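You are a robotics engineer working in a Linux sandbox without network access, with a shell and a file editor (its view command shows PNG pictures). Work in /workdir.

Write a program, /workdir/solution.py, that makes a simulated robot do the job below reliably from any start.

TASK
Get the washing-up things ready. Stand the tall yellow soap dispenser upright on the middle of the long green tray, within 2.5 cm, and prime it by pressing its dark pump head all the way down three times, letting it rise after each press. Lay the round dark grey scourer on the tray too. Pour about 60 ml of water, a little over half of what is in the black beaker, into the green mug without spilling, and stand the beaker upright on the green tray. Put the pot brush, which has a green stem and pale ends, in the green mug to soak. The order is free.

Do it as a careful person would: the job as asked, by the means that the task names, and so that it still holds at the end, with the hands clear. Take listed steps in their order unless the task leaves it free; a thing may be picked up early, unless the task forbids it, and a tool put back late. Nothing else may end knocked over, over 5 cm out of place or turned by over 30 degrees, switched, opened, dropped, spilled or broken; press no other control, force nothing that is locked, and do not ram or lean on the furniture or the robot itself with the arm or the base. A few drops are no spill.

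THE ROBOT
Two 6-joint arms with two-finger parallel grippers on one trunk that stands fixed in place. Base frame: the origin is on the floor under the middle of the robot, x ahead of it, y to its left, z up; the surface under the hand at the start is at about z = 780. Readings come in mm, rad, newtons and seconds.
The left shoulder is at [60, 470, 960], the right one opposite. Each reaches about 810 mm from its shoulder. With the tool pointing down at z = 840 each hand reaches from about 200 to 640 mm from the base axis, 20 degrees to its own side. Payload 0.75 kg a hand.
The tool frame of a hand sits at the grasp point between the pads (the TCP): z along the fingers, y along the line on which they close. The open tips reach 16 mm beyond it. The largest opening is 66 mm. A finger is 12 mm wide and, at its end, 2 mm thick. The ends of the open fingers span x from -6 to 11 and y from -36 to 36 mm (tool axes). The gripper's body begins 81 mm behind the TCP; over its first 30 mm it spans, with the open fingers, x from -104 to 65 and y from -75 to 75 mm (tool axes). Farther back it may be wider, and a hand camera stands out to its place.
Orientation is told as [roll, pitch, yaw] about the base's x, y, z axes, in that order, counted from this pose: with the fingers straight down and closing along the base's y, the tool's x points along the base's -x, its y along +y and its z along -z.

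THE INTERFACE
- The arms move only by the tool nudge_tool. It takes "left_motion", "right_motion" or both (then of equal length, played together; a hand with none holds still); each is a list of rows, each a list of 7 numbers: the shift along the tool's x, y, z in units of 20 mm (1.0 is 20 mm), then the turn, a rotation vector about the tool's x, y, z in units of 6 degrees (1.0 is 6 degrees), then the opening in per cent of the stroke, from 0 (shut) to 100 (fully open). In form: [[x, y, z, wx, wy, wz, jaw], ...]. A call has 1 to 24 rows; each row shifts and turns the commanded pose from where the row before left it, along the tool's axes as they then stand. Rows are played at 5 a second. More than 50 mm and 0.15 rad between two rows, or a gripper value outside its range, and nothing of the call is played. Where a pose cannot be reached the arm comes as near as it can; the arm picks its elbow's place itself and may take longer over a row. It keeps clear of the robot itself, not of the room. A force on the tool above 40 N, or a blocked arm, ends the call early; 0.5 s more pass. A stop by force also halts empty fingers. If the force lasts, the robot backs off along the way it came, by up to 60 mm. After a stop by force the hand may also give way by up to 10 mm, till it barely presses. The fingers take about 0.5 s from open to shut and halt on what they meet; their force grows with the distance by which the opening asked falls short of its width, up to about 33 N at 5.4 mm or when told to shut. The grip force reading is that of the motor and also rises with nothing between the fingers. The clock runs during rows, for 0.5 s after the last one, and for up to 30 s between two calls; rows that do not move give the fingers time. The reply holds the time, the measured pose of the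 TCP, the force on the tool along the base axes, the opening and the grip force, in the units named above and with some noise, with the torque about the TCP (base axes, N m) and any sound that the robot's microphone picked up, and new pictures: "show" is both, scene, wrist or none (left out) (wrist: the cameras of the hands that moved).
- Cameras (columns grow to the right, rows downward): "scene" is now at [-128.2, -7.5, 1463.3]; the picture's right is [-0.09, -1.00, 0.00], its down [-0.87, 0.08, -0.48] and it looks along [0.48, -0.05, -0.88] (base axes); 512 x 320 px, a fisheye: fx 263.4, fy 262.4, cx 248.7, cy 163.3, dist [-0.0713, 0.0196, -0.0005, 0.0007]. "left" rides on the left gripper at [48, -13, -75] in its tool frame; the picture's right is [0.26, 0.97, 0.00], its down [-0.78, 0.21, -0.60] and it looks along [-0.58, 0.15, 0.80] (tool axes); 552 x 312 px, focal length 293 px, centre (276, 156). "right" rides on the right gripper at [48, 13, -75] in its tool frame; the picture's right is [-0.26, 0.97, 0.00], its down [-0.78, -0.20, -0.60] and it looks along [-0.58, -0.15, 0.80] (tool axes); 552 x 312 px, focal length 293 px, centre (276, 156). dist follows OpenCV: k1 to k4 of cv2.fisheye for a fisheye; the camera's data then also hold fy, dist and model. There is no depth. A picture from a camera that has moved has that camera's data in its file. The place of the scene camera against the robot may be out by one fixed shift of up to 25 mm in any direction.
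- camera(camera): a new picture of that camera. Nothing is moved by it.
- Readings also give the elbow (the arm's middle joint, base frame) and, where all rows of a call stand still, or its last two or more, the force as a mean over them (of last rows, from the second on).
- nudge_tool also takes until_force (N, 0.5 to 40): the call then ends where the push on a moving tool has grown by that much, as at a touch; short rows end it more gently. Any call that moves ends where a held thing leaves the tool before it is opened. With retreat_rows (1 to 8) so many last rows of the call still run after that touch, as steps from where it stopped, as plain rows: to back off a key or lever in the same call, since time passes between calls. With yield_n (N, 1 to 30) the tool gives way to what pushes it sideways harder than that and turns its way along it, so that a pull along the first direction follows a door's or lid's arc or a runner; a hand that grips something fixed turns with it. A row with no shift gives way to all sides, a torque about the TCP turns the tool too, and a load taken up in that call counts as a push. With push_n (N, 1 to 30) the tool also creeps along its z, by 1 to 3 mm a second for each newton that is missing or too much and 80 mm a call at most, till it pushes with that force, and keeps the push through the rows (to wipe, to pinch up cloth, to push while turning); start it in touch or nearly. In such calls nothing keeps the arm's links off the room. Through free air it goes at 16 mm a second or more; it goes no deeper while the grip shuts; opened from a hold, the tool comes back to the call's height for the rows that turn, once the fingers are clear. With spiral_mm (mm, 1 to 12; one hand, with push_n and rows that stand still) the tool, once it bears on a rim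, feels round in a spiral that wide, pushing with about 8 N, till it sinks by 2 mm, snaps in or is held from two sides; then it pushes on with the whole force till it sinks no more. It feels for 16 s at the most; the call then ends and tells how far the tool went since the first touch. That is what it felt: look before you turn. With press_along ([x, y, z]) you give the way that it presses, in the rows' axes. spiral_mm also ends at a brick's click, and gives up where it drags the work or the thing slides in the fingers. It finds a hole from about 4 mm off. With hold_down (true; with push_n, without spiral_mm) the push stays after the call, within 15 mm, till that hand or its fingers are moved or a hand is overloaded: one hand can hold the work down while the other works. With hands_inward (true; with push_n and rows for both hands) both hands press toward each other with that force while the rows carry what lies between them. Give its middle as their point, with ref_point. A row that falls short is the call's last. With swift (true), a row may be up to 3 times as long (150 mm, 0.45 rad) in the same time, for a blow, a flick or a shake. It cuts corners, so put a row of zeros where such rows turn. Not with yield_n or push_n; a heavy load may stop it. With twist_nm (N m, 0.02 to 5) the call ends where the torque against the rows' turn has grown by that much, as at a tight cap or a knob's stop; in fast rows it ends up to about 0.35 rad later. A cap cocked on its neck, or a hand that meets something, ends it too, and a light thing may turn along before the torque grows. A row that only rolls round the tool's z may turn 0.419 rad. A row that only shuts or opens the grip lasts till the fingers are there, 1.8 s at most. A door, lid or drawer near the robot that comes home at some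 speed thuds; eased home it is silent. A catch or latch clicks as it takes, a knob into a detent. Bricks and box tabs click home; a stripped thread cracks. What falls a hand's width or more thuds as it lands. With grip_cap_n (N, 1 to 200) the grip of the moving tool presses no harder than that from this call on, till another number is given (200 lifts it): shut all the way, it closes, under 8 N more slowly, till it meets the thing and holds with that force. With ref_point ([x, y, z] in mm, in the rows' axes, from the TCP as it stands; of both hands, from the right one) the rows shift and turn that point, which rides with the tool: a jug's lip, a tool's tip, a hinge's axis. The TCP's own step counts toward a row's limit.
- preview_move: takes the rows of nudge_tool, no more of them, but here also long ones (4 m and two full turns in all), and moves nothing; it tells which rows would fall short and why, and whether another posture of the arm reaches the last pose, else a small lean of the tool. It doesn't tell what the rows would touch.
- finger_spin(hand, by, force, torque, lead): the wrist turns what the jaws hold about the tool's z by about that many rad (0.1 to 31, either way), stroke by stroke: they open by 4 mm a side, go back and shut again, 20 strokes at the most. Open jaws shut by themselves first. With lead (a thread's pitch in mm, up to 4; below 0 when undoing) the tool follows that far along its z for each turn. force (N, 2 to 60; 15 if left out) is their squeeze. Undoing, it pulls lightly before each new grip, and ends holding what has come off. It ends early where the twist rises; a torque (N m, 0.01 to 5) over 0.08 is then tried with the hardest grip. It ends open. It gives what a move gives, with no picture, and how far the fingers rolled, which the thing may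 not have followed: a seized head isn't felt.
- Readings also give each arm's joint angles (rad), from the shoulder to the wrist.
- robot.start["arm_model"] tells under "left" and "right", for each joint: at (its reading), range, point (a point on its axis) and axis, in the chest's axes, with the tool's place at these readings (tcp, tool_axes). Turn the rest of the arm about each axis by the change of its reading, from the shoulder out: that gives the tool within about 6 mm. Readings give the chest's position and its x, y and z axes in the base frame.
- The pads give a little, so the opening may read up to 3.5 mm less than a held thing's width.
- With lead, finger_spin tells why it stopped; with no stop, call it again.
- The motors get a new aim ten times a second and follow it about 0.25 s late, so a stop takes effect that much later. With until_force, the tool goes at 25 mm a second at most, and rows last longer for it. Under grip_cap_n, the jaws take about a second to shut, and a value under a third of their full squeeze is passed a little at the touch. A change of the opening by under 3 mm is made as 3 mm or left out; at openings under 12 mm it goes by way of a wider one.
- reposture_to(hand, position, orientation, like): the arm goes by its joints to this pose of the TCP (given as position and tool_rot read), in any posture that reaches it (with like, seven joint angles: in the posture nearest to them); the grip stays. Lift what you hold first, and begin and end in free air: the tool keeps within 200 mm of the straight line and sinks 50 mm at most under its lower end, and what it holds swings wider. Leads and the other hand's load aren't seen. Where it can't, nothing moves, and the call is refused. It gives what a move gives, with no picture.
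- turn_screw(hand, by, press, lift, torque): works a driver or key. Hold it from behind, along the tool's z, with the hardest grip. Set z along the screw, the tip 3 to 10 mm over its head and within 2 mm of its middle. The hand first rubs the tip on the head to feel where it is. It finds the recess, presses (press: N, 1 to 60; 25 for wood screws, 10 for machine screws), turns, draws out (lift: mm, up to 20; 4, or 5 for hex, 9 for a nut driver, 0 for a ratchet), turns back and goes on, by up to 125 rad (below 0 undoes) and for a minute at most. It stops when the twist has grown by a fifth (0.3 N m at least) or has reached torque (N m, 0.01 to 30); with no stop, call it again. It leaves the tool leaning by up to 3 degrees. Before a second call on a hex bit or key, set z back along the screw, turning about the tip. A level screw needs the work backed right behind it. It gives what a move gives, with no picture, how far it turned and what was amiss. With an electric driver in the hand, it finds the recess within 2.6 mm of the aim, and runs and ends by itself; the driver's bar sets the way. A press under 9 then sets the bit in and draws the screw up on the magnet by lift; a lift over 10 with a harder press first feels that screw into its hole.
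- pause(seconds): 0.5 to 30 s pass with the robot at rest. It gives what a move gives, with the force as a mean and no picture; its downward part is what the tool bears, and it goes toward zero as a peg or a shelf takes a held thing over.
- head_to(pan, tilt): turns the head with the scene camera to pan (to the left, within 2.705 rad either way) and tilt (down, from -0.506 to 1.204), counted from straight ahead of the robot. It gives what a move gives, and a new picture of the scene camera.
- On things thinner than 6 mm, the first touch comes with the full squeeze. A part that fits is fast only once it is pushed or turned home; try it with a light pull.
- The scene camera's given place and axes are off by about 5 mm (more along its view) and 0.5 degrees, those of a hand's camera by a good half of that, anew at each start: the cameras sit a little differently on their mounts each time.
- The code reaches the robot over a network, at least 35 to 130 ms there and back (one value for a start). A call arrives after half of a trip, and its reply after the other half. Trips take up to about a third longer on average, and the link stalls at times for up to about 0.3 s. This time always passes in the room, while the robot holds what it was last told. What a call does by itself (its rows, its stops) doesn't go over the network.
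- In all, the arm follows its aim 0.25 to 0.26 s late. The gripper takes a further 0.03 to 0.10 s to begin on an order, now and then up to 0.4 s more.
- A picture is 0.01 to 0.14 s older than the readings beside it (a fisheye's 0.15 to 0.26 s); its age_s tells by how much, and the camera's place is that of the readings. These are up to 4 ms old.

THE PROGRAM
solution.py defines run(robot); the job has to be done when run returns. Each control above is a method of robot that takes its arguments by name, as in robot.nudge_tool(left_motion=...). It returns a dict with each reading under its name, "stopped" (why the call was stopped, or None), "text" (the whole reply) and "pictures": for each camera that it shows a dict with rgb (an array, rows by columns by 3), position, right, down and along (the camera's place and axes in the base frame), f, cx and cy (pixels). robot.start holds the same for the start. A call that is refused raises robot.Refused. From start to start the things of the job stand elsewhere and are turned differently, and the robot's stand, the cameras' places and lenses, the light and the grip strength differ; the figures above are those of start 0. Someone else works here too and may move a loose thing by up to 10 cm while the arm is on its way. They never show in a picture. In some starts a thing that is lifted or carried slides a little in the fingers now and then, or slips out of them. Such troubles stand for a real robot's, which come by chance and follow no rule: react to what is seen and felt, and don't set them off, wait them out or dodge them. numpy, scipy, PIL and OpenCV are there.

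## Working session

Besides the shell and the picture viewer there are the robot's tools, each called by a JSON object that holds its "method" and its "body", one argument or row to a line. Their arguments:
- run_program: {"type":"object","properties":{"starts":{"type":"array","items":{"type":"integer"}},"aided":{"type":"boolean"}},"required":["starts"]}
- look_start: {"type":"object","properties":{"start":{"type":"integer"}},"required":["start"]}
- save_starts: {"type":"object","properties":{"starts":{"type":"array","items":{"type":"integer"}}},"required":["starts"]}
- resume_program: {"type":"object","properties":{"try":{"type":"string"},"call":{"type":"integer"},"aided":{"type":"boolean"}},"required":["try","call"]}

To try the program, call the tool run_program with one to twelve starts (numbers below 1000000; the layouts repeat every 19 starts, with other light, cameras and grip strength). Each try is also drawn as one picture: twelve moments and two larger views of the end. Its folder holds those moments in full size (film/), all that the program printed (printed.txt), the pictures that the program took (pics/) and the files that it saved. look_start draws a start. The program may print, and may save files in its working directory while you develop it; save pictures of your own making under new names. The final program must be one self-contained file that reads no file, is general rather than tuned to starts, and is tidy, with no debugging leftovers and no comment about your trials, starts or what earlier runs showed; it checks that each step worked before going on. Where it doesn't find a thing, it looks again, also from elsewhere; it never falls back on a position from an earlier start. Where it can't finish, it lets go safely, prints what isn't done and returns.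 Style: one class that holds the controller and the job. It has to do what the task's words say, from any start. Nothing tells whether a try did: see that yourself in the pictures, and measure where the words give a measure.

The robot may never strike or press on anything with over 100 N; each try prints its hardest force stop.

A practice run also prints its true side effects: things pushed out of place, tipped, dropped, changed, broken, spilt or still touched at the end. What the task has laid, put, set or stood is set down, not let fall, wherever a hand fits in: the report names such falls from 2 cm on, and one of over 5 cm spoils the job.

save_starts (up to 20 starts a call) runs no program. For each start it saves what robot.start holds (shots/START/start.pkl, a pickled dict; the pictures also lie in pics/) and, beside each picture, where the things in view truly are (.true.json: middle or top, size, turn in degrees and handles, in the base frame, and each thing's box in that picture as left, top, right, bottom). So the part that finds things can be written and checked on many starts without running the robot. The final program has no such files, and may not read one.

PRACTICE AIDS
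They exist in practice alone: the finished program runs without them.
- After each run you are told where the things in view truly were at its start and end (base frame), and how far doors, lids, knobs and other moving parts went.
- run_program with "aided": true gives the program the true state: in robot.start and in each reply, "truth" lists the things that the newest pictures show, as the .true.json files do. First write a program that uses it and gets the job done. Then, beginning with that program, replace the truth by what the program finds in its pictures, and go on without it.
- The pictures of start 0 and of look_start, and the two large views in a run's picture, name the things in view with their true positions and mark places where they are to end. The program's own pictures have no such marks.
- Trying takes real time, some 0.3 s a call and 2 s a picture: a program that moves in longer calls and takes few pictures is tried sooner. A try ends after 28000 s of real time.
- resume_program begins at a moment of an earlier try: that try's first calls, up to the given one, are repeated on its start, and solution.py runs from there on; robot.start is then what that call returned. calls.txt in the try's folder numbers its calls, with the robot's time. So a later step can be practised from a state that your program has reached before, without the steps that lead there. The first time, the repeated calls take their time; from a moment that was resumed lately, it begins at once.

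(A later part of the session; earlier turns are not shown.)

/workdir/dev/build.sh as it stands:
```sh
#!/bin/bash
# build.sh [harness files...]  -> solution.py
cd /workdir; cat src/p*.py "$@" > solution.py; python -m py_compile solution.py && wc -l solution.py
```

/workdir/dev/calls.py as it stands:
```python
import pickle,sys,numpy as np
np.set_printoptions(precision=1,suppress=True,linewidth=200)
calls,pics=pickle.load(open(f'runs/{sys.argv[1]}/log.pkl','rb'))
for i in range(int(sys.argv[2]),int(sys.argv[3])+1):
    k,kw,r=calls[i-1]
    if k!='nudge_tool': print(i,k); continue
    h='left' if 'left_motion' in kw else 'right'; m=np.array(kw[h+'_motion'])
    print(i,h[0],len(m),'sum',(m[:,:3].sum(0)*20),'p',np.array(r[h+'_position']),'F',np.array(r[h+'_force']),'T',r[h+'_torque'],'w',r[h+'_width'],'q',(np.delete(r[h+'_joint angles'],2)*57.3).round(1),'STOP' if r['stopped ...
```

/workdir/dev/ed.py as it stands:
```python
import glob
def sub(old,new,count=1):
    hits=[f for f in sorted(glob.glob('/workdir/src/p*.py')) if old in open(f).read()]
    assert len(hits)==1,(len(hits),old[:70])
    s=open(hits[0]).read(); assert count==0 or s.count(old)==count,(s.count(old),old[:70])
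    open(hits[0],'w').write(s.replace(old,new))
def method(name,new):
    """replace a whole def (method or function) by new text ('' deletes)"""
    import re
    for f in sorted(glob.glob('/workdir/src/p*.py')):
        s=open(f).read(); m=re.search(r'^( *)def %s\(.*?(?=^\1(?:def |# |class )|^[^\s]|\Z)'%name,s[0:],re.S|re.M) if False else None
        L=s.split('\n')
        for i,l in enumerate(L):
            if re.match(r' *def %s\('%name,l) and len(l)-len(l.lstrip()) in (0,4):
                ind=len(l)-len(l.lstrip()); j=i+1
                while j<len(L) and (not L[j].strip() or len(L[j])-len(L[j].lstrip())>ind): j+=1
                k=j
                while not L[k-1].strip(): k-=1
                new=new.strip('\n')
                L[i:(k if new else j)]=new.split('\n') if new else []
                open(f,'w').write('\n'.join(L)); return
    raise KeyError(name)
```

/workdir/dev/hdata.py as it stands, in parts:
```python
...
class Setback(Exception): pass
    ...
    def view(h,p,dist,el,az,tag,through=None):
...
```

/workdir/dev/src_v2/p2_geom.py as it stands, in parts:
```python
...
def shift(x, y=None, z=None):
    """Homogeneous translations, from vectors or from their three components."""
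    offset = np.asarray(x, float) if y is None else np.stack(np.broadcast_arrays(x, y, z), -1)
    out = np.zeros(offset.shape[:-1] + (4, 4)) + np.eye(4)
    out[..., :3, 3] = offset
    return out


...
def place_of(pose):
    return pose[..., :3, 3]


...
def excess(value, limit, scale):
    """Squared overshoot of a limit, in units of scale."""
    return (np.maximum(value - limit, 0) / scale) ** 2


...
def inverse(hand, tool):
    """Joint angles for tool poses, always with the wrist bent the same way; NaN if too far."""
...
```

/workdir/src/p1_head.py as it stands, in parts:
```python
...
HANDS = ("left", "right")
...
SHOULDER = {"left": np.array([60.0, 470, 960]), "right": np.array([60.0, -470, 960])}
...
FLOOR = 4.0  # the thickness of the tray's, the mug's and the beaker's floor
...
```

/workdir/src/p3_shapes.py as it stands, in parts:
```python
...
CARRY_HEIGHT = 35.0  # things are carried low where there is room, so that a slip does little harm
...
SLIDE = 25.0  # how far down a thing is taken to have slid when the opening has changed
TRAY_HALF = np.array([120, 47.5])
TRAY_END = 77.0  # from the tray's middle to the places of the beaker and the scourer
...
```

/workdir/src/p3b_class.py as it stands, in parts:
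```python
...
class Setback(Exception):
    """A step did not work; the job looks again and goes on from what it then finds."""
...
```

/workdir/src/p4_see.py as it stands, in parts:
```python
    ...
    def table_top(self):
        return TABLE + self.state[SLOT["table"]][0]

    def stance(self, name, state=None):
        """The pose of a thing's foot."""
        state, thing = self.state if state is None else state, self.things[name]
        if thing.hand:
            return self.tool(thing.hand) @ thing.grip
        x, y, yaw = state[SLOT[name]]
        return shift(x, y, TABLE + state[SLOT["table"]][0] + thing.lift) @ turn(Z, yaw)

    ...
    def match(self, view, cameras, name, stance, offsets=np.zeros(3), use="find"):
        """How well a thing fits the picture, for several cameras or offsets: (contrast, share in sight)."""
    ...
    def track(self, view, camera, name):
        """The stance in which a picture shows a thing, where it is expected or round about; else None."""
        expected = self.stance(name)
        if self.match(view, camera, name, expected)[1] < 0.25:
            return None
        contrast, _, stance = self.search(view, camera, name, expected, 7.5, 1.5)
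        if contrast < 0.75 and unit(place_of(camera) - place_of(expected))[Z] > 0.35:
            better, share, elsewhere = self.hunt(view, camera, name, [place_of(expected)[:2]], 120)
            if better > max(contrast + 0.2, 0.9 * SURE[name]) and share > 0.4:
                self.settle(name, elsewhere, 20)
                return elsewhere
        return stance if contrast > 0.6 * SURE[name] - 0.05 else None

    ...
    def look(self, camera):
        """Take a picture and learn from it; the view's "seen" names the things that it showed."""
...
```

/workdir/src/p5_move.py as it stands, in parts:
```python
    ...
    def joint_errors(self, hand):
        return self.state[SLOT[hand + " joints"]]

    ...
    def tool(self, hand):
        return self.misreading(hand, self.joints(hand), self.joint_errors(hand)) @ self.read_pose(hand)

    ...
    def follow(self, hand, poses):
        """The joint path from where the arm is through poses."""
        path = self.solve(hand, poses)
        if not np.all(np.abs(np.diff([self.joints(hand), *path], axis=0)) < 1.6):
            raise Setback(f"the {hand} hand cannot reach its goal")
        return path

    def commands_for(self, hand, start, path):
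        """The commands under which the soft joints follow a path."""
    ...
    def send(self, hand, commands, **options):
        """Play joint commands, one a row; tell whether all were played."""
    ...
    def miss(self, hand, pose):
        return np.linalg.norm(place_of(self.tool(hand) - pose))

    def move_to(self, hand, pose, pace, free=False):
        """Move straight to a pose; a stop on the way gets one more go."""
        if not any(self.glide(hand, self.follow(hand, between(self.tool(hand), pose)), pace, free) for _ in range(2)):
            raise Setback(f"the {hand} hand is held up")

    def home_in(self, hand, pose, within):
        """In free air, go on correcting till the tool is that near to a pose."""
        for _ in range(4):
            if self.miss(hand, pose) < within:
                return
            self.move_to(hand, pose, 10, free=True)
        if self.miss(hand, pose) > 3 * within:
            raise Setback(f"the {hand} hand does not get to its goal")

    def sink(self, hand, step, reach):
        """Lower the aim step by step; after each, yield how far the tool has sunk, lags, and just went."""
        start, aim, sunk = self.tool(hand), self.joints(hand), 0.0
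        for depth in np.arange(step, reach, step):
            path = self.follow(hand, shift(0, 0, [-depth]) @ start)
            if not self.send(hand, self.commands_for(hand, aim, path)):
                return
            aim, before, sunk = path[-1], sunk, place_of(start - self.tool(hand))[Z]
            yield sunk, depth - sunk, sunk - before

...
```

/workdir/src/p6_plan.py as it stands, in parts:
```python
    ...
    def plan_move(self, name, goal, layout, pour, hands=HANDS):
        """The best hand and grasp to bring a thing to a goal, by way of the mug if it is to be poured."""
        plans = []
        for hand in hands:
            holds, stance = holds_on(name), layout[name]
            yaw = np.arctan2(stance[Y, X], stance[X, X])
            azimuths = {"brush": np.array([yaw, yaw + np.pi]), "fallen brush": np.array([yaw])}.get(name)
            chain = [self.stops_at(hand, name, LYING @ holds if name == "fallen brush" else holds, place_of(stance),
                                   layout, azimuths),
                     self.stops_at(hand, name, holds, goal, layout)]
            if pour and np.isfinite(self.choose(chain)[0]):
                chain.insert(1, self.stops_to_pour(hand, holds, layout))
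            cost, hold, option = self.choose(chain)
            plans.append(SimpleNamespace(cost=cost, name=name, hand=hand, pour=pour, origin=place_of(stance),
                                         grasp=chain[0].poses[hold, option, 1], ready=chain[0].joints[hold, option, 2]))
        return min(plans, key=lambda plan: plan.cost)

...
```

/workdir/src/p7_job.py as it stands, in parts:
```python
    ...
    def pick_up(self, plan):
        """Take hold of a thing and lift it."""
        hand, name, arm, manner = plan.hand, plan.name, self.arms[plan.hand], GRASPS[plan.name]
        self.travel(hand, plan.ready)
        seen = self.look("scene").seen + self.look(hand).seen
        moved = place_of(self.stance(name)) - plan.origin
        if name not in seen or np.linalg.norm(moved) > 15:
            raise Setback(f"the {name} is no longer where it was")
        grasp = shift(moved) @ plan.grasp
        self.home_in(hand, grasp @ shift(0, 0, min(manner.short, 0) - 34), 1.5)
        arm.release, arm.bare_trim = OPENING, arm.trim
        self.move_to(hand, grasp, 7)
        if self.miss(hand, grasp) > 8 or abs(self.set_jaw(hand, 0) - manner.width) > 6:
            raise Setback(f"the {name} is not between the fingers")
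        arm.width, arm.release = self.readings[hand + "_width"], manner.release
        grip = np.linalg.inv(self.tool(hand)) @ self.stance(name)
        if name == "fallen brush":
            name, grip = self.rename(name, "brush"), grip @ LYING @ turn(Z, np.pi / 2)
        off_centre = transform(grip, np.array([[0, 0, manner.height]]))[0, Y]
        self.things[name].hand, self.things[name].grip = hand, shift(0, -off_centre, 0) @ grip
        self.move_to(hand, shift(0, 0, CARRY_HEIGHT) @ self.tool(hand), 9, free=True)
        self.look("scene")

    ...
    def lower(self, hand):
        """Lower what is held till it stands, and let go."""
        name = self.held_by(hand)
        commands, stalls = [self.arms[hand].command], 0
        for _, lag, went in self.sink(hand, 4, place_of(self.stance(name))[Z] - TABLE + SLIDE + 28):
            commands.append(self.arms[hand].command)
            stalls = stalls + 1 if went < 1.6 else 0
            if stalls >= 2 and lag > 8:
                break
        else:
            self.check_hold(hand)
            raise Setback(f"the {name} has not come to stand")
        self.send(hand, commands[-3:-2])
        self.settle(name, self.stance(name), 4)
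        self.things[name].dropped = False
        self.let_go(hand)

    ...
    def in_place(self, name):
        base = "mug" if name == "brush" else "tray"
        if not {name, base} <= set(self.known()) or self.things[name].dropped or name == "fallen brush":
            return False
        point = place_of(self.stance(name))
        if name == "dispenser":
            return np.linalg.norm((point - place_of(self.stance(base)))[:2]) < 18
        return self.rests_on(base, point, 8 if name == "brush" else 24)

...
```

```bash
cd /workdir; awk '$1>=138' runs/023_start14/log.txt | grep -v -E "TAKE_STOCK|in bring|EXAMINE" | cut -c1-190 | sed 's/stopped in row/row/; s/(right hand): the force on the tool passed its limit at 40 N (the readings.*//' | head -90
```

```text
138  glide r 1 at [ 452.  -97. 1031.] miss [ 2.7 -1.1  1.6] q [44. 32. 50. -0. 89.  7.] w 66.0
139 look right tra 0.97/0.6 bea 0.57/0.7 sco 0.89/0.7  | bru[3.5 3.5]
140  glide r 1 at [ 303.    5. 1117.] miss [-1.  -0.7 -0.7] q [63. 28. 40. -0. 94.  7.] w 66.0
141 look right tra 0.84/0.7 dis 0.83/1.0 bea 0.62/0.8 sco 0.84/0.9  | bru[3.7 3.6]
141 PICK_UP dispenser right cost 0.1 dip 3
144  glide r 2 at [439. 104. 986.] miss [ 2.6 -1.5  1.4] q [  46.   43.   74.  120.   42. -127.] w 66.0
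145 look scene dis 0.89/0.8 mug 0.86/0.8 bru 0.62/0.6  | bru[3.7 3.6]
146 look right   | bru[3.7 3.6]
147  glide r 3 at [440. 134. 982.] miss [-0.5  0.1 -0.6] q [  48.   49.   65.  118.   39. -122.] w 66.0
148  glide r 3 at [444. 169. 981.] miss [-0.6 -0.5  0.7] q [  50.   56.   51.  111.   34. -113.] w 66.0
149  jaw r 0 22.1
151  glide r 3 at [444. 172. 985.] miss [ -0.1   1.7 -31.2] q [  51.   56.   49.  105.   33. -105.] w 22.1
152   grip dispenser 0.89/0.6
152 look scene mug 0.85/0.8 bru 0.63/0.5  | dis[-1.8 -3.7] bru[4.3 4.1]
152 PUT_DOWN right
153   STOP row 20 
153  glide r 4 at [442. 175. 982.] miss [-150.1  188.9  -48.6] q [  52.   55.   51.  108.   30. -108.] w 22.1
154   STOP row 15 
154  glide r 4 at [447. 176. 996.] miss [-145.1  190.1  -34.7] q [ 51.  55.  47.  97.  29. -95.] w 22.1
155   STOP row 15 
155  glide r 3 at [ 451.  175. 1008.] miss [-141.2  189.5  -22.2] q [ 51.  55.  44.  90.  29. -87.] w 22.1
155 SETBACK in put_down the right arm is held up
155 SET_ASIDE right
155 LOWER right
159  sink [-2.0, 2.6, 0.3, 0.5] drift [ 1.6 -1.7 -1.5] z 26.3 F [6.8, 8.6, -1.8]
160 LET_GO right
161  jaw r 66 66.0
162  glide r 6 at [ 445.  107. 1037.] miss [ 2.9 -2.6 23.1] q [  47.   39.   70.  110.   35. -109.] w 66.0
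164  glide r 1 at [ 286. -475. 1179.] miss [-4.  -5.2 -0.7] q [ -4. -21.  88.   3. 113.   1.] w 66.0
165 look scene tra 0.92/0.7 dis 0.91/1.0 mug 0.87/0.8 bea 0.73/1.0 bru 0.62/0.6 sco 0.91/1.0  | bru[3.5 4. ]
165 BRING dispenser right cost 0.1 dip 3
166  glide r 1 at [ 447.  -96. 1039.] miss [-1.7 -0.   9.5] q [44. 30. 50.  0. 88.  8.] w 66.0
167 look right tra 0.95/0.7 dis 0.50/0.3 bea 0.58/0.7 sco 0.91/0.7  | bru[3.6 4.3]
168  glide r 1 at [ 339.  -33. 1124.] miss [-3.6 -0.2  5.7] q [ 55.  24.  45.   7.  93. -15.] w 66.0
169 look right tra 0.77/0.5 dis 0.78/1.0 bea 0.56/0.3 sco 0.84/1.0  | bru[3.8 4.3]
169 PICK_UP dispenser right cost 0.2 dip 3
171  glide r 2 at [376. 131. 992.] miss [-8.4  6.   7.5] q [  72.   42.   77. -120.   44.  134.] w 66.0
172 look scene tra 0.90/0.4 bea 0.77/1.0 bru 0.54/0.3  | bru[3.7 4.2]
173 look right   | bru[3.7 4.2]
173 SETBACK in pick_up the dispenser is no longer where it was
175  glide r 1 at [ 294. -476. 1175.] miss [ 4.4 -6.4 -5.5] q [ -3. -19.  87.   2. 113.   1.] w 66.0
176 look scene tra 0.95/0.7 dis 0.92/1.0 mug 0.89/0.8 bea 0.77/1.0 bru 0.62/0.6 sco 0.89/1.0  | bru[3.9 4.1]
176 BRING dispenser right cost 0.3 dip 9
177  glide r 1 at [ 448.  -95. 1031.] miss [-1.1  1.5  1.9] q [44. 31. 50. -0. 88.  8.] w 66.0
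178 look right tra 0.94/0.7 dis 0.58/0.3 bea 0.57/0.7 sco 0.90/0.7  | bru[4.  4.3]
179  glide r 1 at [ 293.   -4. 1126.] miss [-2.6 -1.7  7.7] q [64. 24. 46. -1. 92.  8.] w 66.0
180 look right tra 0.82/0.8 dis 0.82/1.0 bea 0.66/0.9 sco 0.86/1.0  | bru[4.  4.4]
180 PICK_UP dispenser right cost 0.3 dip 3
182  glide r 2 at [426. 100. 985.] miss [-2.3  1.3  1.2] q [  47.   42.   77.  121.   44. -129.] w 66.0
183 look scene dis 0.91/0.8 mug 0.86/0.8 bru 0.64/0.5  | bru[4.  4.3]
184 look right   | bru[4.  4.3]
185  glide r 3 at [430. 128. 983.] miss [-1.4  0.9  0.4] q [  49.   47.   69.  120.   41. -125.] w 66.0
186  glide r 1 at [430. 129. 982.] miss [-0.9  1.5 -0.2] q [  49.   47.   69.  120.   40. -124.] w 66.0
187  glide r 1 at [430. 129. 982.] miss [-0.8  1.4 -0.2] q [  49.   47.   69.  120.   40. -125.] w 66.0
188  glide r 1 at [429. 128. 989.] miss [-2.1  0.9  6.6] q [  49.   46.   69.  119.   40. -124.] w 66.0
188 SETBACK in pick_up the right hand does not get to its goal
190  glide r 1 at [ 292. -476. 1170.] miss [  1.8  -6.4 -10. ] q [ -4. -19.  89.   3. 112.   1.] w 66.0
191 look scene tra 0.95/0.7 dis 0.92/1.0 mug 0.84/0.8 bea 0.76/1.0 bru 0.62/0.6 sco 0.90/1.0  | bru[4.1 4.2]
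191 BRING dispenser right cost 0.3 dip 9
192  glide r 1 at [ 448.  -95. 1033.] miss [-1.   0.7  4.3] q [44. 31. 51. -0. 88.  8.] w 66.0
193 look right tra 0.95/0.7 dis 0.56/0.3 bea 0.60/0.7 sco 0.85/0.7  | bru[4.2 4.4]
194  glide r 1 at [ 294.   -2. 1123.] miss [-2.2 -0.   5. ] q [64. 25. 45. -1. 93.  8.] w 66.0
195 look right tra 0.81/0.8 dis 0.82/1.0 bea 0.61/0.9 sco 0.85/0.9  | bru[4.2 4.4]
195 PICK_UP dispenser right cost 0.9 dip 15
196  glide r 2 at [427. 103. 997.] miss [-1.4  1.6 -0.1] q [  47.   39.   72.   95.   34. -102.] w 66.0
197 look scene dis 0.91/0.8 mug 0.86/0.8 bru 0.64/0.6  | bru[4.2 4.3]
198 look right   | bru[4.2 4.3]
199  glide r 3 at [432. 129. 991.] miss [0.6 0.4 1.4] q [ 49.  44.  64.  92.  33. -98.] w 66.0
200  glide r 1 at [432. 129. 989.] miss [ 0.4  0.1 -0.7] q [ 49.  44.  64.  91.  32. -97.] w 66.0
201  glide r 3 at [436. 163. 982.] miss [ 0.3 -0.3  1.6] q [ 51.  52.  51.  83.  31. -86.] w 66.0
202  jaw r 0 22.1
203   STOP row 24 
203  glide r 3 at [435. 164. 988.] miss [ -0.5   0.2 -29. ] q [ 51.  52.  48.  75.  33. -78.] w 22.1
206  glide r 3 at [435. 164. 993.] miss [ -0.8   0.7 -24. ] q [ 51.  52.  48.  74.  33. -77.] w 22.1
207   grip dispenser 0.80/0.6
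207 look scene tra 0.73/0.3 mug 0.88/0.8 bru 0.66/0.6  | dis[-0.5 -3.4] bru[4.8 4.8]
207 PUT_DOWN right
208   STOP row 14 
208  glide r 3 at [ 439.  162. 1007.] miss [-152.6  176.   -23.7] q [ 50.  52.  44.  68.  35. -70.] w 22.1
209   STOP row 12 
209  glide r 3 at [ 441.  162. 1010.] miss [-150.9  176.1  -20.3] q [ 50.  52.  45.  70.  35. -73.] w 22.1
210   STOP row 5 
210  glide r 2 at [ 439.  162. 1010.] miss [-152.3  176.6  -20.2] q [ 50.  52.  45.  71.  35. -75.] w 22.1
210 SETBACK in put_down the right arm is held up
210 SET_ASIDE right
210 LOWER right
212  sink [-0.3, -0.4] drift [-0.8  0.8  0.7] z 29.6 F [4.4, 4.9, 1.5]
213 LET_GO right
214  jaw r 66 66.0
215  glide r 6 at [ 430.  103. 1037.] miss [-3.7  2.6  9.4] q [ 47.  37.  67.  84.  36. -90.] w 66.0
```

```bash
cd /workdir; for s in 9 10 12 14; do grep -B3 "in pick_up the dispenser is no" runs/023_start$s/log.txt | grep -E "look|glide" | cut -c1-130 | sed "s/^/s$s /"; done
```

```text
s9  55  glide l 2 at [382. 289. 986.] miss [ 0.7 -0.2  4. ] q [  54.    1.  149. -118.   70.  158.] w 66.0
s9  56 look scene tra 0.91/0.8 mug 0.74/1.0 bea 0.73/1.0 bru 0.81/1.0 sco 0.87/1.0  | 
s9  57 look left   | 
s9  66  glide l 3 at [380. 289. 983.] miss [-0.1  0.2  0.3] q [  54.    2.  149. -118.   71.  158.] w 66.0
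s9  67 look scene tra 0.92/0.8 mug 0.76/1.0 bea 0.73/1.0 bru 0.82/1.0 sco 0.85/1.0  | 
s9  68 look left   | 
s10  53  glide r 2 at [446.  27. 989.] miss [-0.5  1.5  4.3] q [  58.   31.   98. -147.   40.  155.] w 66.0
s10  54 look scene mug 0.92/0.4 bea 0.66/1.0 bru 0.79/0.8  | tra[-4.5 -1.1] sco[-4.2 -2.4]
s10  55 look right   | tra[-4.5 -1.1] sco[-4.2 -2.4]
s10 107  glide r 3 at [394.  32. 998.] miss [-1.5  5.1  7. ] q [  68.   28.   98. -118.   45.  132.] w 65.7
s10 108 look scene bea 0.64/1.0 bru 0.73/0.3 sco 0.71/0.3  | sco[-3.9 -2.3]
s10 109 look right   | sco[-3.9 -2.3]
s12 116  glide l 2 at [373. 284. 986.] miss [0.2 1.1 1.2] q [  59.    1.  150. -124.   72.  156.] w 66.0
s12 117 look scene tra 0.96/0.9 mug 0.84/0.9 bea 0.69/1.0 bru 0.74/1.0 sco 0.89/1.0  | 
s12 118 look left   | 
s12 127  glide l 2 at [374. 270. 986.] miss [0.9 0.6 1. ] q [  64.    8.  140. -108.   78.  150.] w 66.0
s12 128 look scene tra 0.97/0.9 mug 0.84/0.9 bea 0.56/0.8 bru 0.70/1.0 sco 0.90/1.0  | 
s12 129 look left   | 
s12 138  glide l 2 at [371. 283. 984.] miss [-1.   0.8 -1.3] q [  59.    1.  151. -125.   71.  156.] w 66.0
s12 139 look scene tra 0.97/0.9 mug 0.84/0.9 bea 0.75/1.0 bru 0.70/1.0 sco 0.89/1.0  | 
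s12 140 look left   | 
s14 171  glide r 2 at [376. 131. 992.] miss [-8.4  6.   7.5] q [  72.   42.   77. -120.   44.  134.] w 66.0
s14 172 look scene tra 0.90/0.4 bea 0.77/1.0 bru 0.54/0.3  | bru[3.7 4.2]
s14 173 look right   | bru[3.7 4.2]
s14 223  glide r 2 at [380. 122. 980.] miss [-9.1  3.8 -4.2] q [  71.   41.   79. -119.   43.  135.] w 66.0
s14 224 look scene tra 0.92/0.4 bea 0.76/1.0 bru 0.43/0.3  | bru[4.3 4.5]
s14 225 look right dis!0.40/0.2  | bru[4.3 4.5]
s14 235  glide r 2 at [383. 124. 993.] miss [-7.5  5.3  3.1] q [  71.   39.   76. -108.   38.  123.] w 66.0
s14 236 look scene tra 0.87/0.3 bea 0.76/1.0  | bru[4.3 4.4]
s14 237 look right   | bru[4.3 4.4]
```

```bash
cd /workdir; awk '$1>=15 && $1<=70' runs/023_start12/log.txt | grep -v -E "TAKE_STOCK|in bring|EXAMINE" | cut -c1-170 | head -70;  export OMP_NUM_THREADS=1 OPENBLAS_NUM_THREADS=1; cd dev; python load.py
```

```text
 15 look right tra 0.96/0.7 bea!0.31/0.2  | 
 16  glide r 1 at [ 419. -314.  954.] miss [3.  0.2 0. ] q [ 26.   8. 102.  -5.  67.   4.] w 66.0
 17 look right sco 0.97/1.0  | 
 17 PICK_UP scourer right cost 3.1 dip 40
 18  glide r 1 at [ 482. -355.  844.] miss [-0.2  0.  -0.9] q [  -2.   25.  116.   68.   48. -127.] w 66.0
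 19 look scene tra 0.97/1.0 dis 0.91/1.0 mug 0.88/1.0 bea 0.74/1.0 bru 0.70/1.0 sco 0.96/0.9  | 
 20 look right tra 0.80/1.0 sco 0.71/0.9  | sco[-4.4 -0.7]
 21  glide r 3 at [ 489. -333.  824.] miss [-1.1 -0.3 -0.7] q [   1.   29.  115.   73.   46. -130.] w 66.0
 22  glide r 3 at [ 500. -309.  803.] miss [-0.3 -0.1  0. ] q [   5.   33.  112.   78.   43. -133.] w 66.0
 23  jaw r 0 53.0
 24  glide r 3 at [ 499. -307.  837.] miss [-2.4  1.1 -0.3] q [   5.   28.  112.   73.   45. -126.] w 53.0
 25   grip scourer 0.51/0.2
 25 look scene tra 0.96/1.0 dis 0.91/1.0 mug 0.88/1.0 bea 0.75/1.0 bru 0.72/1.0  | sco[-1.9 -2. ]
 25 PUT_DOWN right
 27   TRUE scourer in hand [-7.2  4.5  2.3] tilt -0.4 w 53.0 z 36.0
 29  glide r 2 at [643. -22. 851.] miss [-0.8  0.7 -0.4] q [ 36.  62.  41.  20.  28. -30.] w 53.0
 29 CONFIRM tray right
 30   grip scourer 0.00/0.0
 30 look scene tra 0.96/0.7 dis 0.86/1.0 mug 0.89/1.0 bea 0.70/1.0 bru 0.71/1.0  | sco[ 3.2 -5.4]
 31  glide r 2 at [641. -23. 831.] miss [-2.8  0.2 -3.5] q [ 36.  64.  41.  21.  27. -32.] w 53.0
 31 LOWER right
 39  sink [6.2, 5.2, 5.8, 0.8, 3.1, 4.4, 1.4, -0.0] drift [ -0.4   2.8 -26.9] z 1.6 F [-23.3, -14.4, 10.4]
 39 SETBACK in lower the right hand cannot reach its goal
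 39 SETBACK in put_down the right hand cannot reach its goal
 39 SET_ASIDE right
 39 PUT_DOWN right
 43  glide r 2 at [ 552. -103.  851.] miss [ 2.8 -0.2  3.5] q [ 28.  42.  81.  63.  36. -96.] w 53.0
 43 CONFIRM tray right
 44   grip scourer 0.40/0.2
 44 look scene tra 0.95/1.0 dis 0.89/1.0 mug 0.89/1.0 bea 0.73/1.0 bru 0.71/1.0  | sco[ 1.4 -3.8]
 45  glide r 1 at [ 549. -103.  849.] miss [-0.2 -0.3  2. ] q [ 28.  42.  81.  63.  36. -96.] w 53.0
 46  glide r 2 at [ 547. -103.  828.] miss [-2.4  0.2 -2.3] q [ 29.  44.  81.  65.  35. -98.] w 53.0
 46 LOWER right
 55  sink [5.3, 5.4, 3.9, 4.8, 3.9, 3.4, 0.2, 0.3, 0.0] drift [  1.6   3.7 -27.2] z -1.4 F [-14.0, -9.1, 12.5]
 56 LET_GO right
 57  jaw r 63 62.9
 58  glide r 6 at [ 533. -148.  843.] miss [ 0.4 -0.5  2.3] q [  24.   38.   91.   67.   38. -105.] w 62.9
 60  glide r 1 at [ 289. -469. 1179.] miss [-1.4  1.1 -0.9] q [  2. -20.  87.  -4. 112.   0.] w 62.9
 61  jaw r 66.0 66.0
 62 look scene tra 0.95/1.0 dis 0.88/1.0 mug 0.89/1.0 bea 0.72/1.0 bru 0.71/1.0 sco 0.93/0.8  | 
 62 BRING scourer right cost 3.6 dip 40
 63  glide r 1 at [ 479. -112. 1004.] miss [ 0.3 -1.9 -1.1] q [43. 27. 63. -5. 70.  5.] w 66.0
 64 look right tra 0.96/0.7 bea!0.33/0.2 sco 0.97/0.6  | 
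 65  glide r 1 at [ 467. -128.  951.] miss [-0.3  1.  -0.2] q [42. 37. 56. -3. 84.  2.] w 66.0
 66 look right tra 0.96/0.8 sco 0.93/1.0  | 
 66 PICK_UP scourer right cost 3.3 dip 40
 67   TRUE mug loose [43. 89.  0.] tilt 0.0 w None z 0.5
 67  glide r 2 at [ 520. -142.  845.] miss [-1.  -0.2  0.5] q [  29.   34.   99.   78.   25. -105.] w 66.0
 68 look scene tra 0.96/0.9 dis 0.87/1.0 mug 0.78/0.9 bea 0.74/1.0 bru 0.73/1.0 sco 0.94/0.7  |  MOVED ['mug [44.  89.1 -0. ]']
 69 look right tra 0.88/0.5 sco 0.60/0.8  | 
 70  glide r 3 at [ 531. -121.  824.] miss [-0.8 -0.5 -0.3] q [  30.   39.   94.   80.   24. -107.] w 66.0
0 1323 31 [ 0.03 -0.03  0.    0.21 -0.05  0.    0.  ] rms 0.12 0.1 tau [0. 0. 0.]
1 1439 58 [-0.01  0.48  1.75  0.34  0.75  0.75  0.14] rms 0.19 0.15 tau [0.36 0.61 0.75]
2 1357 52 [-0.01 -0.27  1.56  0.45  0.04  0.35  0.32] rms 0.21 0.23 tau [0.28 0.44 0.47]
3 792 50 [-0.05  0.06  2.72  0.13  0.09  3.21 -0.22] rms 0.18 0.28 tau [-0.17 -0.07  0.09]
4 1376 55 [0.03 0.01 1.45 0.23 0.02 1.92 0.33] rms 0.19 0.19 tau [-0.19 -0.15  0.02]
5 1108 58 [-0.14  0.14  0.    0.17  0.03  0.    0.  ] rms 0.21 0.32 tau [ 0. -0.  0.]
```

```bash
cd /workdir; python dev/calls.py 023_start14 147 156 | cut -c1-200;  python dev/calls.py 023_start10 68 80 | cut -c1-200; awk '$1>=64 && $1<=90' runs/023_start10/log.txt | grep -v -E "TAKE_STOCK|in bring|EXAMINE" | cut -c1-150
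```

```text
147 r 6 sum [ 3.3  2.8 29.9] p [444.7 131.5 986.5] F [-14.4 -16.9   4. ] T [0.14, 0.05, 0.01] w 66.0 q [  48.4   48.6   64.8  117.5   39.  -121.9] 
148 r 8 sum [-0.5  0.7 35.4] p [448.8 166.6 985.8] F [-14.1 -20.5   2.6] T [0.21, 0.03, 0.25] w 66.0 q [  50.4   55.8   50.7  111.    34.5 -112.7] 
149 r 3 sum [0. 0. 0.] p [449.3 167.1 985.8] F [-1.4 -4.4  3.1] T [-0.03, -0.12, 0.27] w 22.1 q [  50.4   56.    50.4  110.8   34.4 -112.2] 
150 r 24 sum [-80.7   9.6  -8. ] p [449.4 169.  991.2] F [ 13.4  16.3 -20.8] T [0.2, 0.11, 0.18] w 22.1 q [  50.6   55.5   49.   105.    33.  -105.5] 
151 r 6 sum [51.4 -4.3  2.6] p [449.  168.9 989.5] F [10.9 12.  -5.6] T [0.01, -0.14, 0.18] w 22.1 q [  50.6   55.5   49.1  104.6   32.9 -105.2] 
152 camera
153 r 24 sum [-40.8  14.   -3.3] p [446.8 171.8 985.9] F [-3.9 -4.5  0.2] T [0.01, 0.07, -0.03] w 22.1 q [  51.7   54.8   50.9  108.1   29.9 -108.1] STOP
154 r 24 sum [-94.    0.9 -18.5] p [451.4 173.1 999.7] F [ 4.2  5.1 -0.9] T [-0.09, -0.16, -0.12] w 22.1 q [ 51.4  54.7  47.   96.8  28.9 -95.2] STOP
155 r 24 sum [-100.4   12.4  -34.6] p [ 455.1  172.5 1012.1] F [ 3.4  3.9 -1.6] T [0.16, 0.11, 0.03] w 22.1 q [ 51.   54.7  44.2  89.8  29.1 -86.5] STOP
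156 r 1 sum [-32.9   3.6  -7.7] p [ 456.8  171.7 1014.1] F [15.  20.1 -9.2] T [-0.16, -0.18, -0.33] w 22.1 q [ 50.8  54.7  44.3  92.   29.3 -88.4] 
68 r 2 sum [-10.5  -0.6  -4.3] p [493.3  35.6 996.5] F [-4.6 -3.8  0.3] T [-0.1, -0.11, -0.13] w 66.0 q [ 40.4  35.   76.1  86.4  31.4 -99.3] 
69 r 2 sum [-3.3  0.9 -3.9] p [493.2  35.5 996.1] F [ 7.9  7.7 -2.2] T [-0.01, 0.01, -0.2] w 66.0 q [ 40.4  35.   76.1  86.1  31.4 -99.1] 
70 r 8 sum [14.8 -0.1 42. ] p [501.7  64.9 981.4] F [-15.4 -15.7   2.8] T [0.1, 0.13, 0.27] w 66.0 q [ 42.3  41.4  67.   80.9  30.1 -92.5] 
71 r 3 sum [0. 0. 0.] p [502.2  65.6 981.1] F [-3.  -2.4  3. ] T [-0.12, 0.11, 0.3] w 26.1 q [ 42.3  41.6  66.8  81.3  30.1 -92.8] 
72 r 20 sum [-26.    2.5 -14.8] p [501.7  64.7 986.5] F [13.1 11.8 -3.7] T [-0.09, -0.11, -0.01] w 26.1 q [ 42.2  41.3  64.5  72.3  31.6 -82.9] 
73 camera
74 r 22 sum [-26.9 -15.5 -21.6] p [ 501.8   68.3 1021.5] F [-6.4 -5.2 -3.3] T [0.06, -0.18, -0.24] w 26.1 q [ 42.2  41.1  56.8  58.5  36.9 -66.6] STOP
75 r 24 sum [-47.7 -37.2 -58.3] p [ 531.9   44.3 1025.2] F [-2.7 -2.  -2.6] T [0.2, -0.08, -0.24] w 26.1 q [ 39.   41.   57.2  60.9  35.9 -69.5] STOP
76 r 24 sum [-47.9 -36.4 -57.7] p [ 535.8   40.3 1025.4] F [-10.4  -8.   -3.4] T [0.2, -0.11, -0.26] w 26.1 q [ 38.5  41.   57.3  61.3  36.1 -70.3] STOP
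77 r 24 sum [-50.5  42.  -32.2] p [ 500.3   48.8 1037.9] F [  9.4   7.3 -13.2] T [-0.11, -0.16, -0.15] w 26.1 q [ 38.3  40.8  56.1  66.3  46.9 -79.4] 
78 r 24 sum [28.4 49.8  8.9] p [ 455.    50.2 1054.2] F [-9.3 -5.6 -2.5] T [-0.15, -0.2, -0.27] w 26.1 q [ 38.2  40.7  55.   71.6  60.4 -89.8] 
79 r 3 sum [0.5 2.5 0.7] p [ 452.9   50.2 1051.7] F [-15.8 -10.9  -5.7] T [-0.12, -0.17, -0.29] w 26.1 q [ 38.2  41.   55.1  71.8  61.  -90.2] 
80 camera
 64 look scene tra 0.82/0.4 dis 0.90/0.9 mug 0.93/1.0 bea 0.66/1.0 bru 0.83/1.0  | tra[-4.8 -0.7] sco[-4.4 -2.2]
 65 look right   | tra[-4.8 -0.7] sco[-4.4 -2.2]
 66  glide r 3 at [486.  35. 991.] miss [-1.  -0.9 -2.3] q [ 40.  35.  77.  86.  31. -99.] w 66.0
 67  glide r 1 at [486.  36. 991.] miss [-0.9  0.  -1.7] q [ 40.  35.  76.  85.  31. -98.] w 66.0
 68  glide r 1 at [487.  38. 995.] miss [0.3 1.7 2.3] q [ 40.  35.  76.  86.  31. -99.] w 66.0
 69  glide r 1 at [487.  38. 995.] miss [0.2 1.6 1.9] q [ 40.  35.  76.  86.  31. -99.] w 66.0
 70  glide r 3 at [496.  67. 980.] miss [ 0.1 -1.5  0.2] q [ 42.  41.  67.  81.  30. -92.] w 66.0
 71  jaw r 0 26.1
 72  glide r 3 at [496.  66. 985.] miss [ -0.1  -1.3 -29.8] q [ 42.  41.  65.  72.  32. -83.] w 26.1
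 73   grip dispenser 0.85/0.6
 73 look scene tra 0.88/0.4 mug 0.93/1.0 bea 0.68/1.0 bru 0.83/1.0 sco 0.65/0.8  | dis[-2.1 -5.9] bru[4.4 1.5]
 73 PUT_DOWN right
 74   STOP stopped in row 17 (right hand): the force on the tool passed its limit at 40 N (the readings are from after the stop); the commanded pose i
 74  glide r 3 at [ 497.   69. 1020.] miss [-103.5  108.6   -9.2] q [ 42.  41.  57.  58.  37. -67.] w 26.1
 75   STOP stopped in row 19 (right hand): the force on the tool passed its limit at 40 N (the readings are from after the stop); the commanded pose i
 75  glide r 1 at [ 527.   46. 1024.] miss [-73.4  85.   -5.5] q [ 39.  41.  57.  61.  36. -69.] w 26.1
 76   STOP stopped in row 5 (right hand): the force on the tool passed its limit at 40 N (the readings are from after the stop); the commanded pose is
 76  glide r 1 at [ 531.   42. 1024.] miss [-69.5  81.1  -5.3] q [ 39.  41.  57.  61.  36. -70.] w 26.1
 76 SETBACK in put_down the right arm is held up
 76 SET_ASIDE right
 76 PUT_DOWN right
 79  glide r 1 at [ 448.   51. 1048.] miss [-1.5 -1.7 23.5] q [ 38.  41.  55.  72.  61. -90.] w 26.1
 79 CONFIRM tray right
 80   grip dispenser 0.71/0.7
 80 look scene tra 0.81/0.4 mug 0.93/1.0 bea 0.66/1.0 bru 0.83/1.0 sco 0.79/1.0  | tra[-5.9 -0.3] dis[ 5.  -0.3] sco[-4.8 -1.1]
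 81  glide r 2 at [ 449.   52. 1036.] miss [-0.1 -0.7 11. ] q [ 38.  42.  55.  72.  61. -90.] w 26.1
 82  glide r 1 at [ 449.   52. 1027.] miss [-0.1 -0.3  1.7] q [ 38.  43.  55.  72.  61. -90.] w 26.1
 83  glide r 2 at [ 449.   53. 1011.] miss [-0.1  0.1  3.3] q [ 38.  44.  56.  73.  61. -92.] w 26.1
 83 LOWER right
```

```bash
cd /workdir; cat > /tmp/e5.py <<'E'
exec(open('/workdir/dev/ed.py').read())
sub('''        expected = self.stance(name)
        if self.match(view, camera, name, expected)[1] < 0.25:
            return None
''','''        expected = self.stance(name)
        close = np.linalg.norm(place_of(camera - expected)[:2]) < 170 and view.camera in HANDS
        if self.match(view, camera, name, expected)[1] < (0.1 if close and name == "dispenser" else 0.25):
            return None
''')
method('home_in','''    def home_in(self, hand, pose, within):
        """In free air, go on correcting till the tool is that near to a pose, or at length twice that."""
        for allowed in np.linspace(within, 2 * within, 5):
            if self.miss(hand, pose) < allowed:
                return
            self.move_to(hand, pose, 10, free=True)
        if self.miss(hand, pose) > max(2 * within, 7):
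            raise Setback(f"the {hand} hand does not get to its goal")
''')
sub('''            path = self.follow(hand, shift(0, 0, [-depth]) @ start)
            if not self.send(hand, self.commands_for(hand, aim, path)):
                return
''','''            path = inverse(hand, shift(0, 0, [-depth]) @ start) - self.joint_errors(hand)
            if not np.all(np.abs(path - aim) < 0.5) or not self.send(hand, self.commands_for(hand, aim, path)):
                return
''')
sub('''            if stalls >= 2 and lag > 8:
                break''','''            due = place_of(self.stance(name))[Z] < self.table_top() + FLOOR + 7
            if stalls >= 2 and lag > (8 if due else 26):
                break''')
sub("self.send(hand, commands[-3:-2])","self.send(hand, [commands[-stalls - 1]])")
sub('''        self.move_to(hand, shift(0, 0, CARRY_HEIGHT) @ self.tool(hand), 9, free=True)
        self.look("scene")''','''        self.home_in(hand, shift(0, 0, CARRY_HEIGHT) @ self.tool(hand), 8)
        self.look("scene")''')
sub('''            if pour and np.isfinite''','''            if name == "dispenser":
                chain[0].cost += excess(np.linalg.norm((place_of(stance) - SHOULDER[hand])[:2]), LIFTING_REACH, 35)
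            if pour and np.isfinite''')
sub('''TRAY_HALF =''','''LIFTING_REACH = 560.0  # from the shoulder; farther out, the arm is slow to lift the heavy dispenser
TRAY_HALF =''')
E
python /tmp/e5.py; dev/build.sh; cd dev; export OMP_NUM_THREADS=1 OPENBLAS_NUM_THREADS=1; python ptest.py | grep -E "^(2|7|8|10|11|12|14) "; cd ..; for r in 021_start7 023_start9 023_start13 023_start15 023_start17 021_start6; do grep -A2 -E "jaw . 0 2[0-9]" runs/$r/log.txt | grep glide | cut -c1-120; done
```

```text
1556 solution.py
2 1/6 1s | sco r 0.2 d70 a12 | dis l 0.1 d3 a-24 | bea l 0.3 d40 a-60 | bru r 0.1 d66 a-48 | press l 0.1 d33
7 9/10 1s | sco r 0.3 d70 a36 | bea r 1.8 d33 a-72 | bru r 0.1 d80 a53 | dis r 10.2 d3 a-12 RELAY 5.0 l 0.0 [350.   0.] | press r 0.0 d42
8 3/2 1s | bea l 0.3 d33 a60 | bru r 0.3 d38 a88 | sco l 1.7 d32 a24 | dis l 0.0 d9 a-12 | press l 0.0 d42
10 3/7 1s | sco r 0.3 d58 a36 | dis l 1.1 d3 a-36 | bea l 1.4 d26 a-48 | bru r 0.3 d80 a84 | press r 0.1 d33
11 10/8 1s | bea r 0.1 d40 a-24 | bru r 0.0 d80 a-21 | dis l 2.3 d3 a-36 | sco l inf d32 a-72 RELAY 4.1 r 0.0 [500. -50.] | press r 0.1 d33
12 5/13 1s | sco r 3.1 d32 a48 | dis l 0.0 d3 a-24 | bea l 0.9 d40 a-48 | bru r 0.3 d66 a78 | press l 0.5 d33
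14 2/2 1s | sco r 1.7 d40 a72 | bea r 0.3 d47 a-48 | bru r 0.0 d80 a16 | dis l 0.1 d3 a-24 | press r 0.1 d33
125  glide r 3 at [ 362.  132. 1006.] miss [ -2.2   1.  -10.2] q [  54.   38.   80.  121.   38. -129.] w 22.4
 85  glide l 3 at [ 445.  285. 1013.] miss [-1.8 -0.  -3. ] q [   8.   -6.  133.  107.   39. -122.] w 21.8
 70  glide l 3 at [ 514.  233. 1011.] miss [-2.1  0.1 -5.2] q [  20.   11.  126.  154.   44. -158.] w 22.1
 62  glide l 3 at [ 539.  327. 1014.] miss [-1.5  0.3 -3.7] q [   2.   11.  125.  131.   56. -153.] w 21.1
 26  glide l 3 at [ 542.  265. 1012.] miss [-0.7 -0.7 -5.4] q [  17.   12.  124.  149.   44. -157.] w 22.8
149  glide l 3 at [ 534.  202. 1010.] miss [-1.2 -1.  -9.6] q [  14.   23.  107.  110.   57. -134.] w 22.0
```

```bash
cd /workdir; dev/build.sh dev/hlog.py
```

```text
1659 solution.py
```

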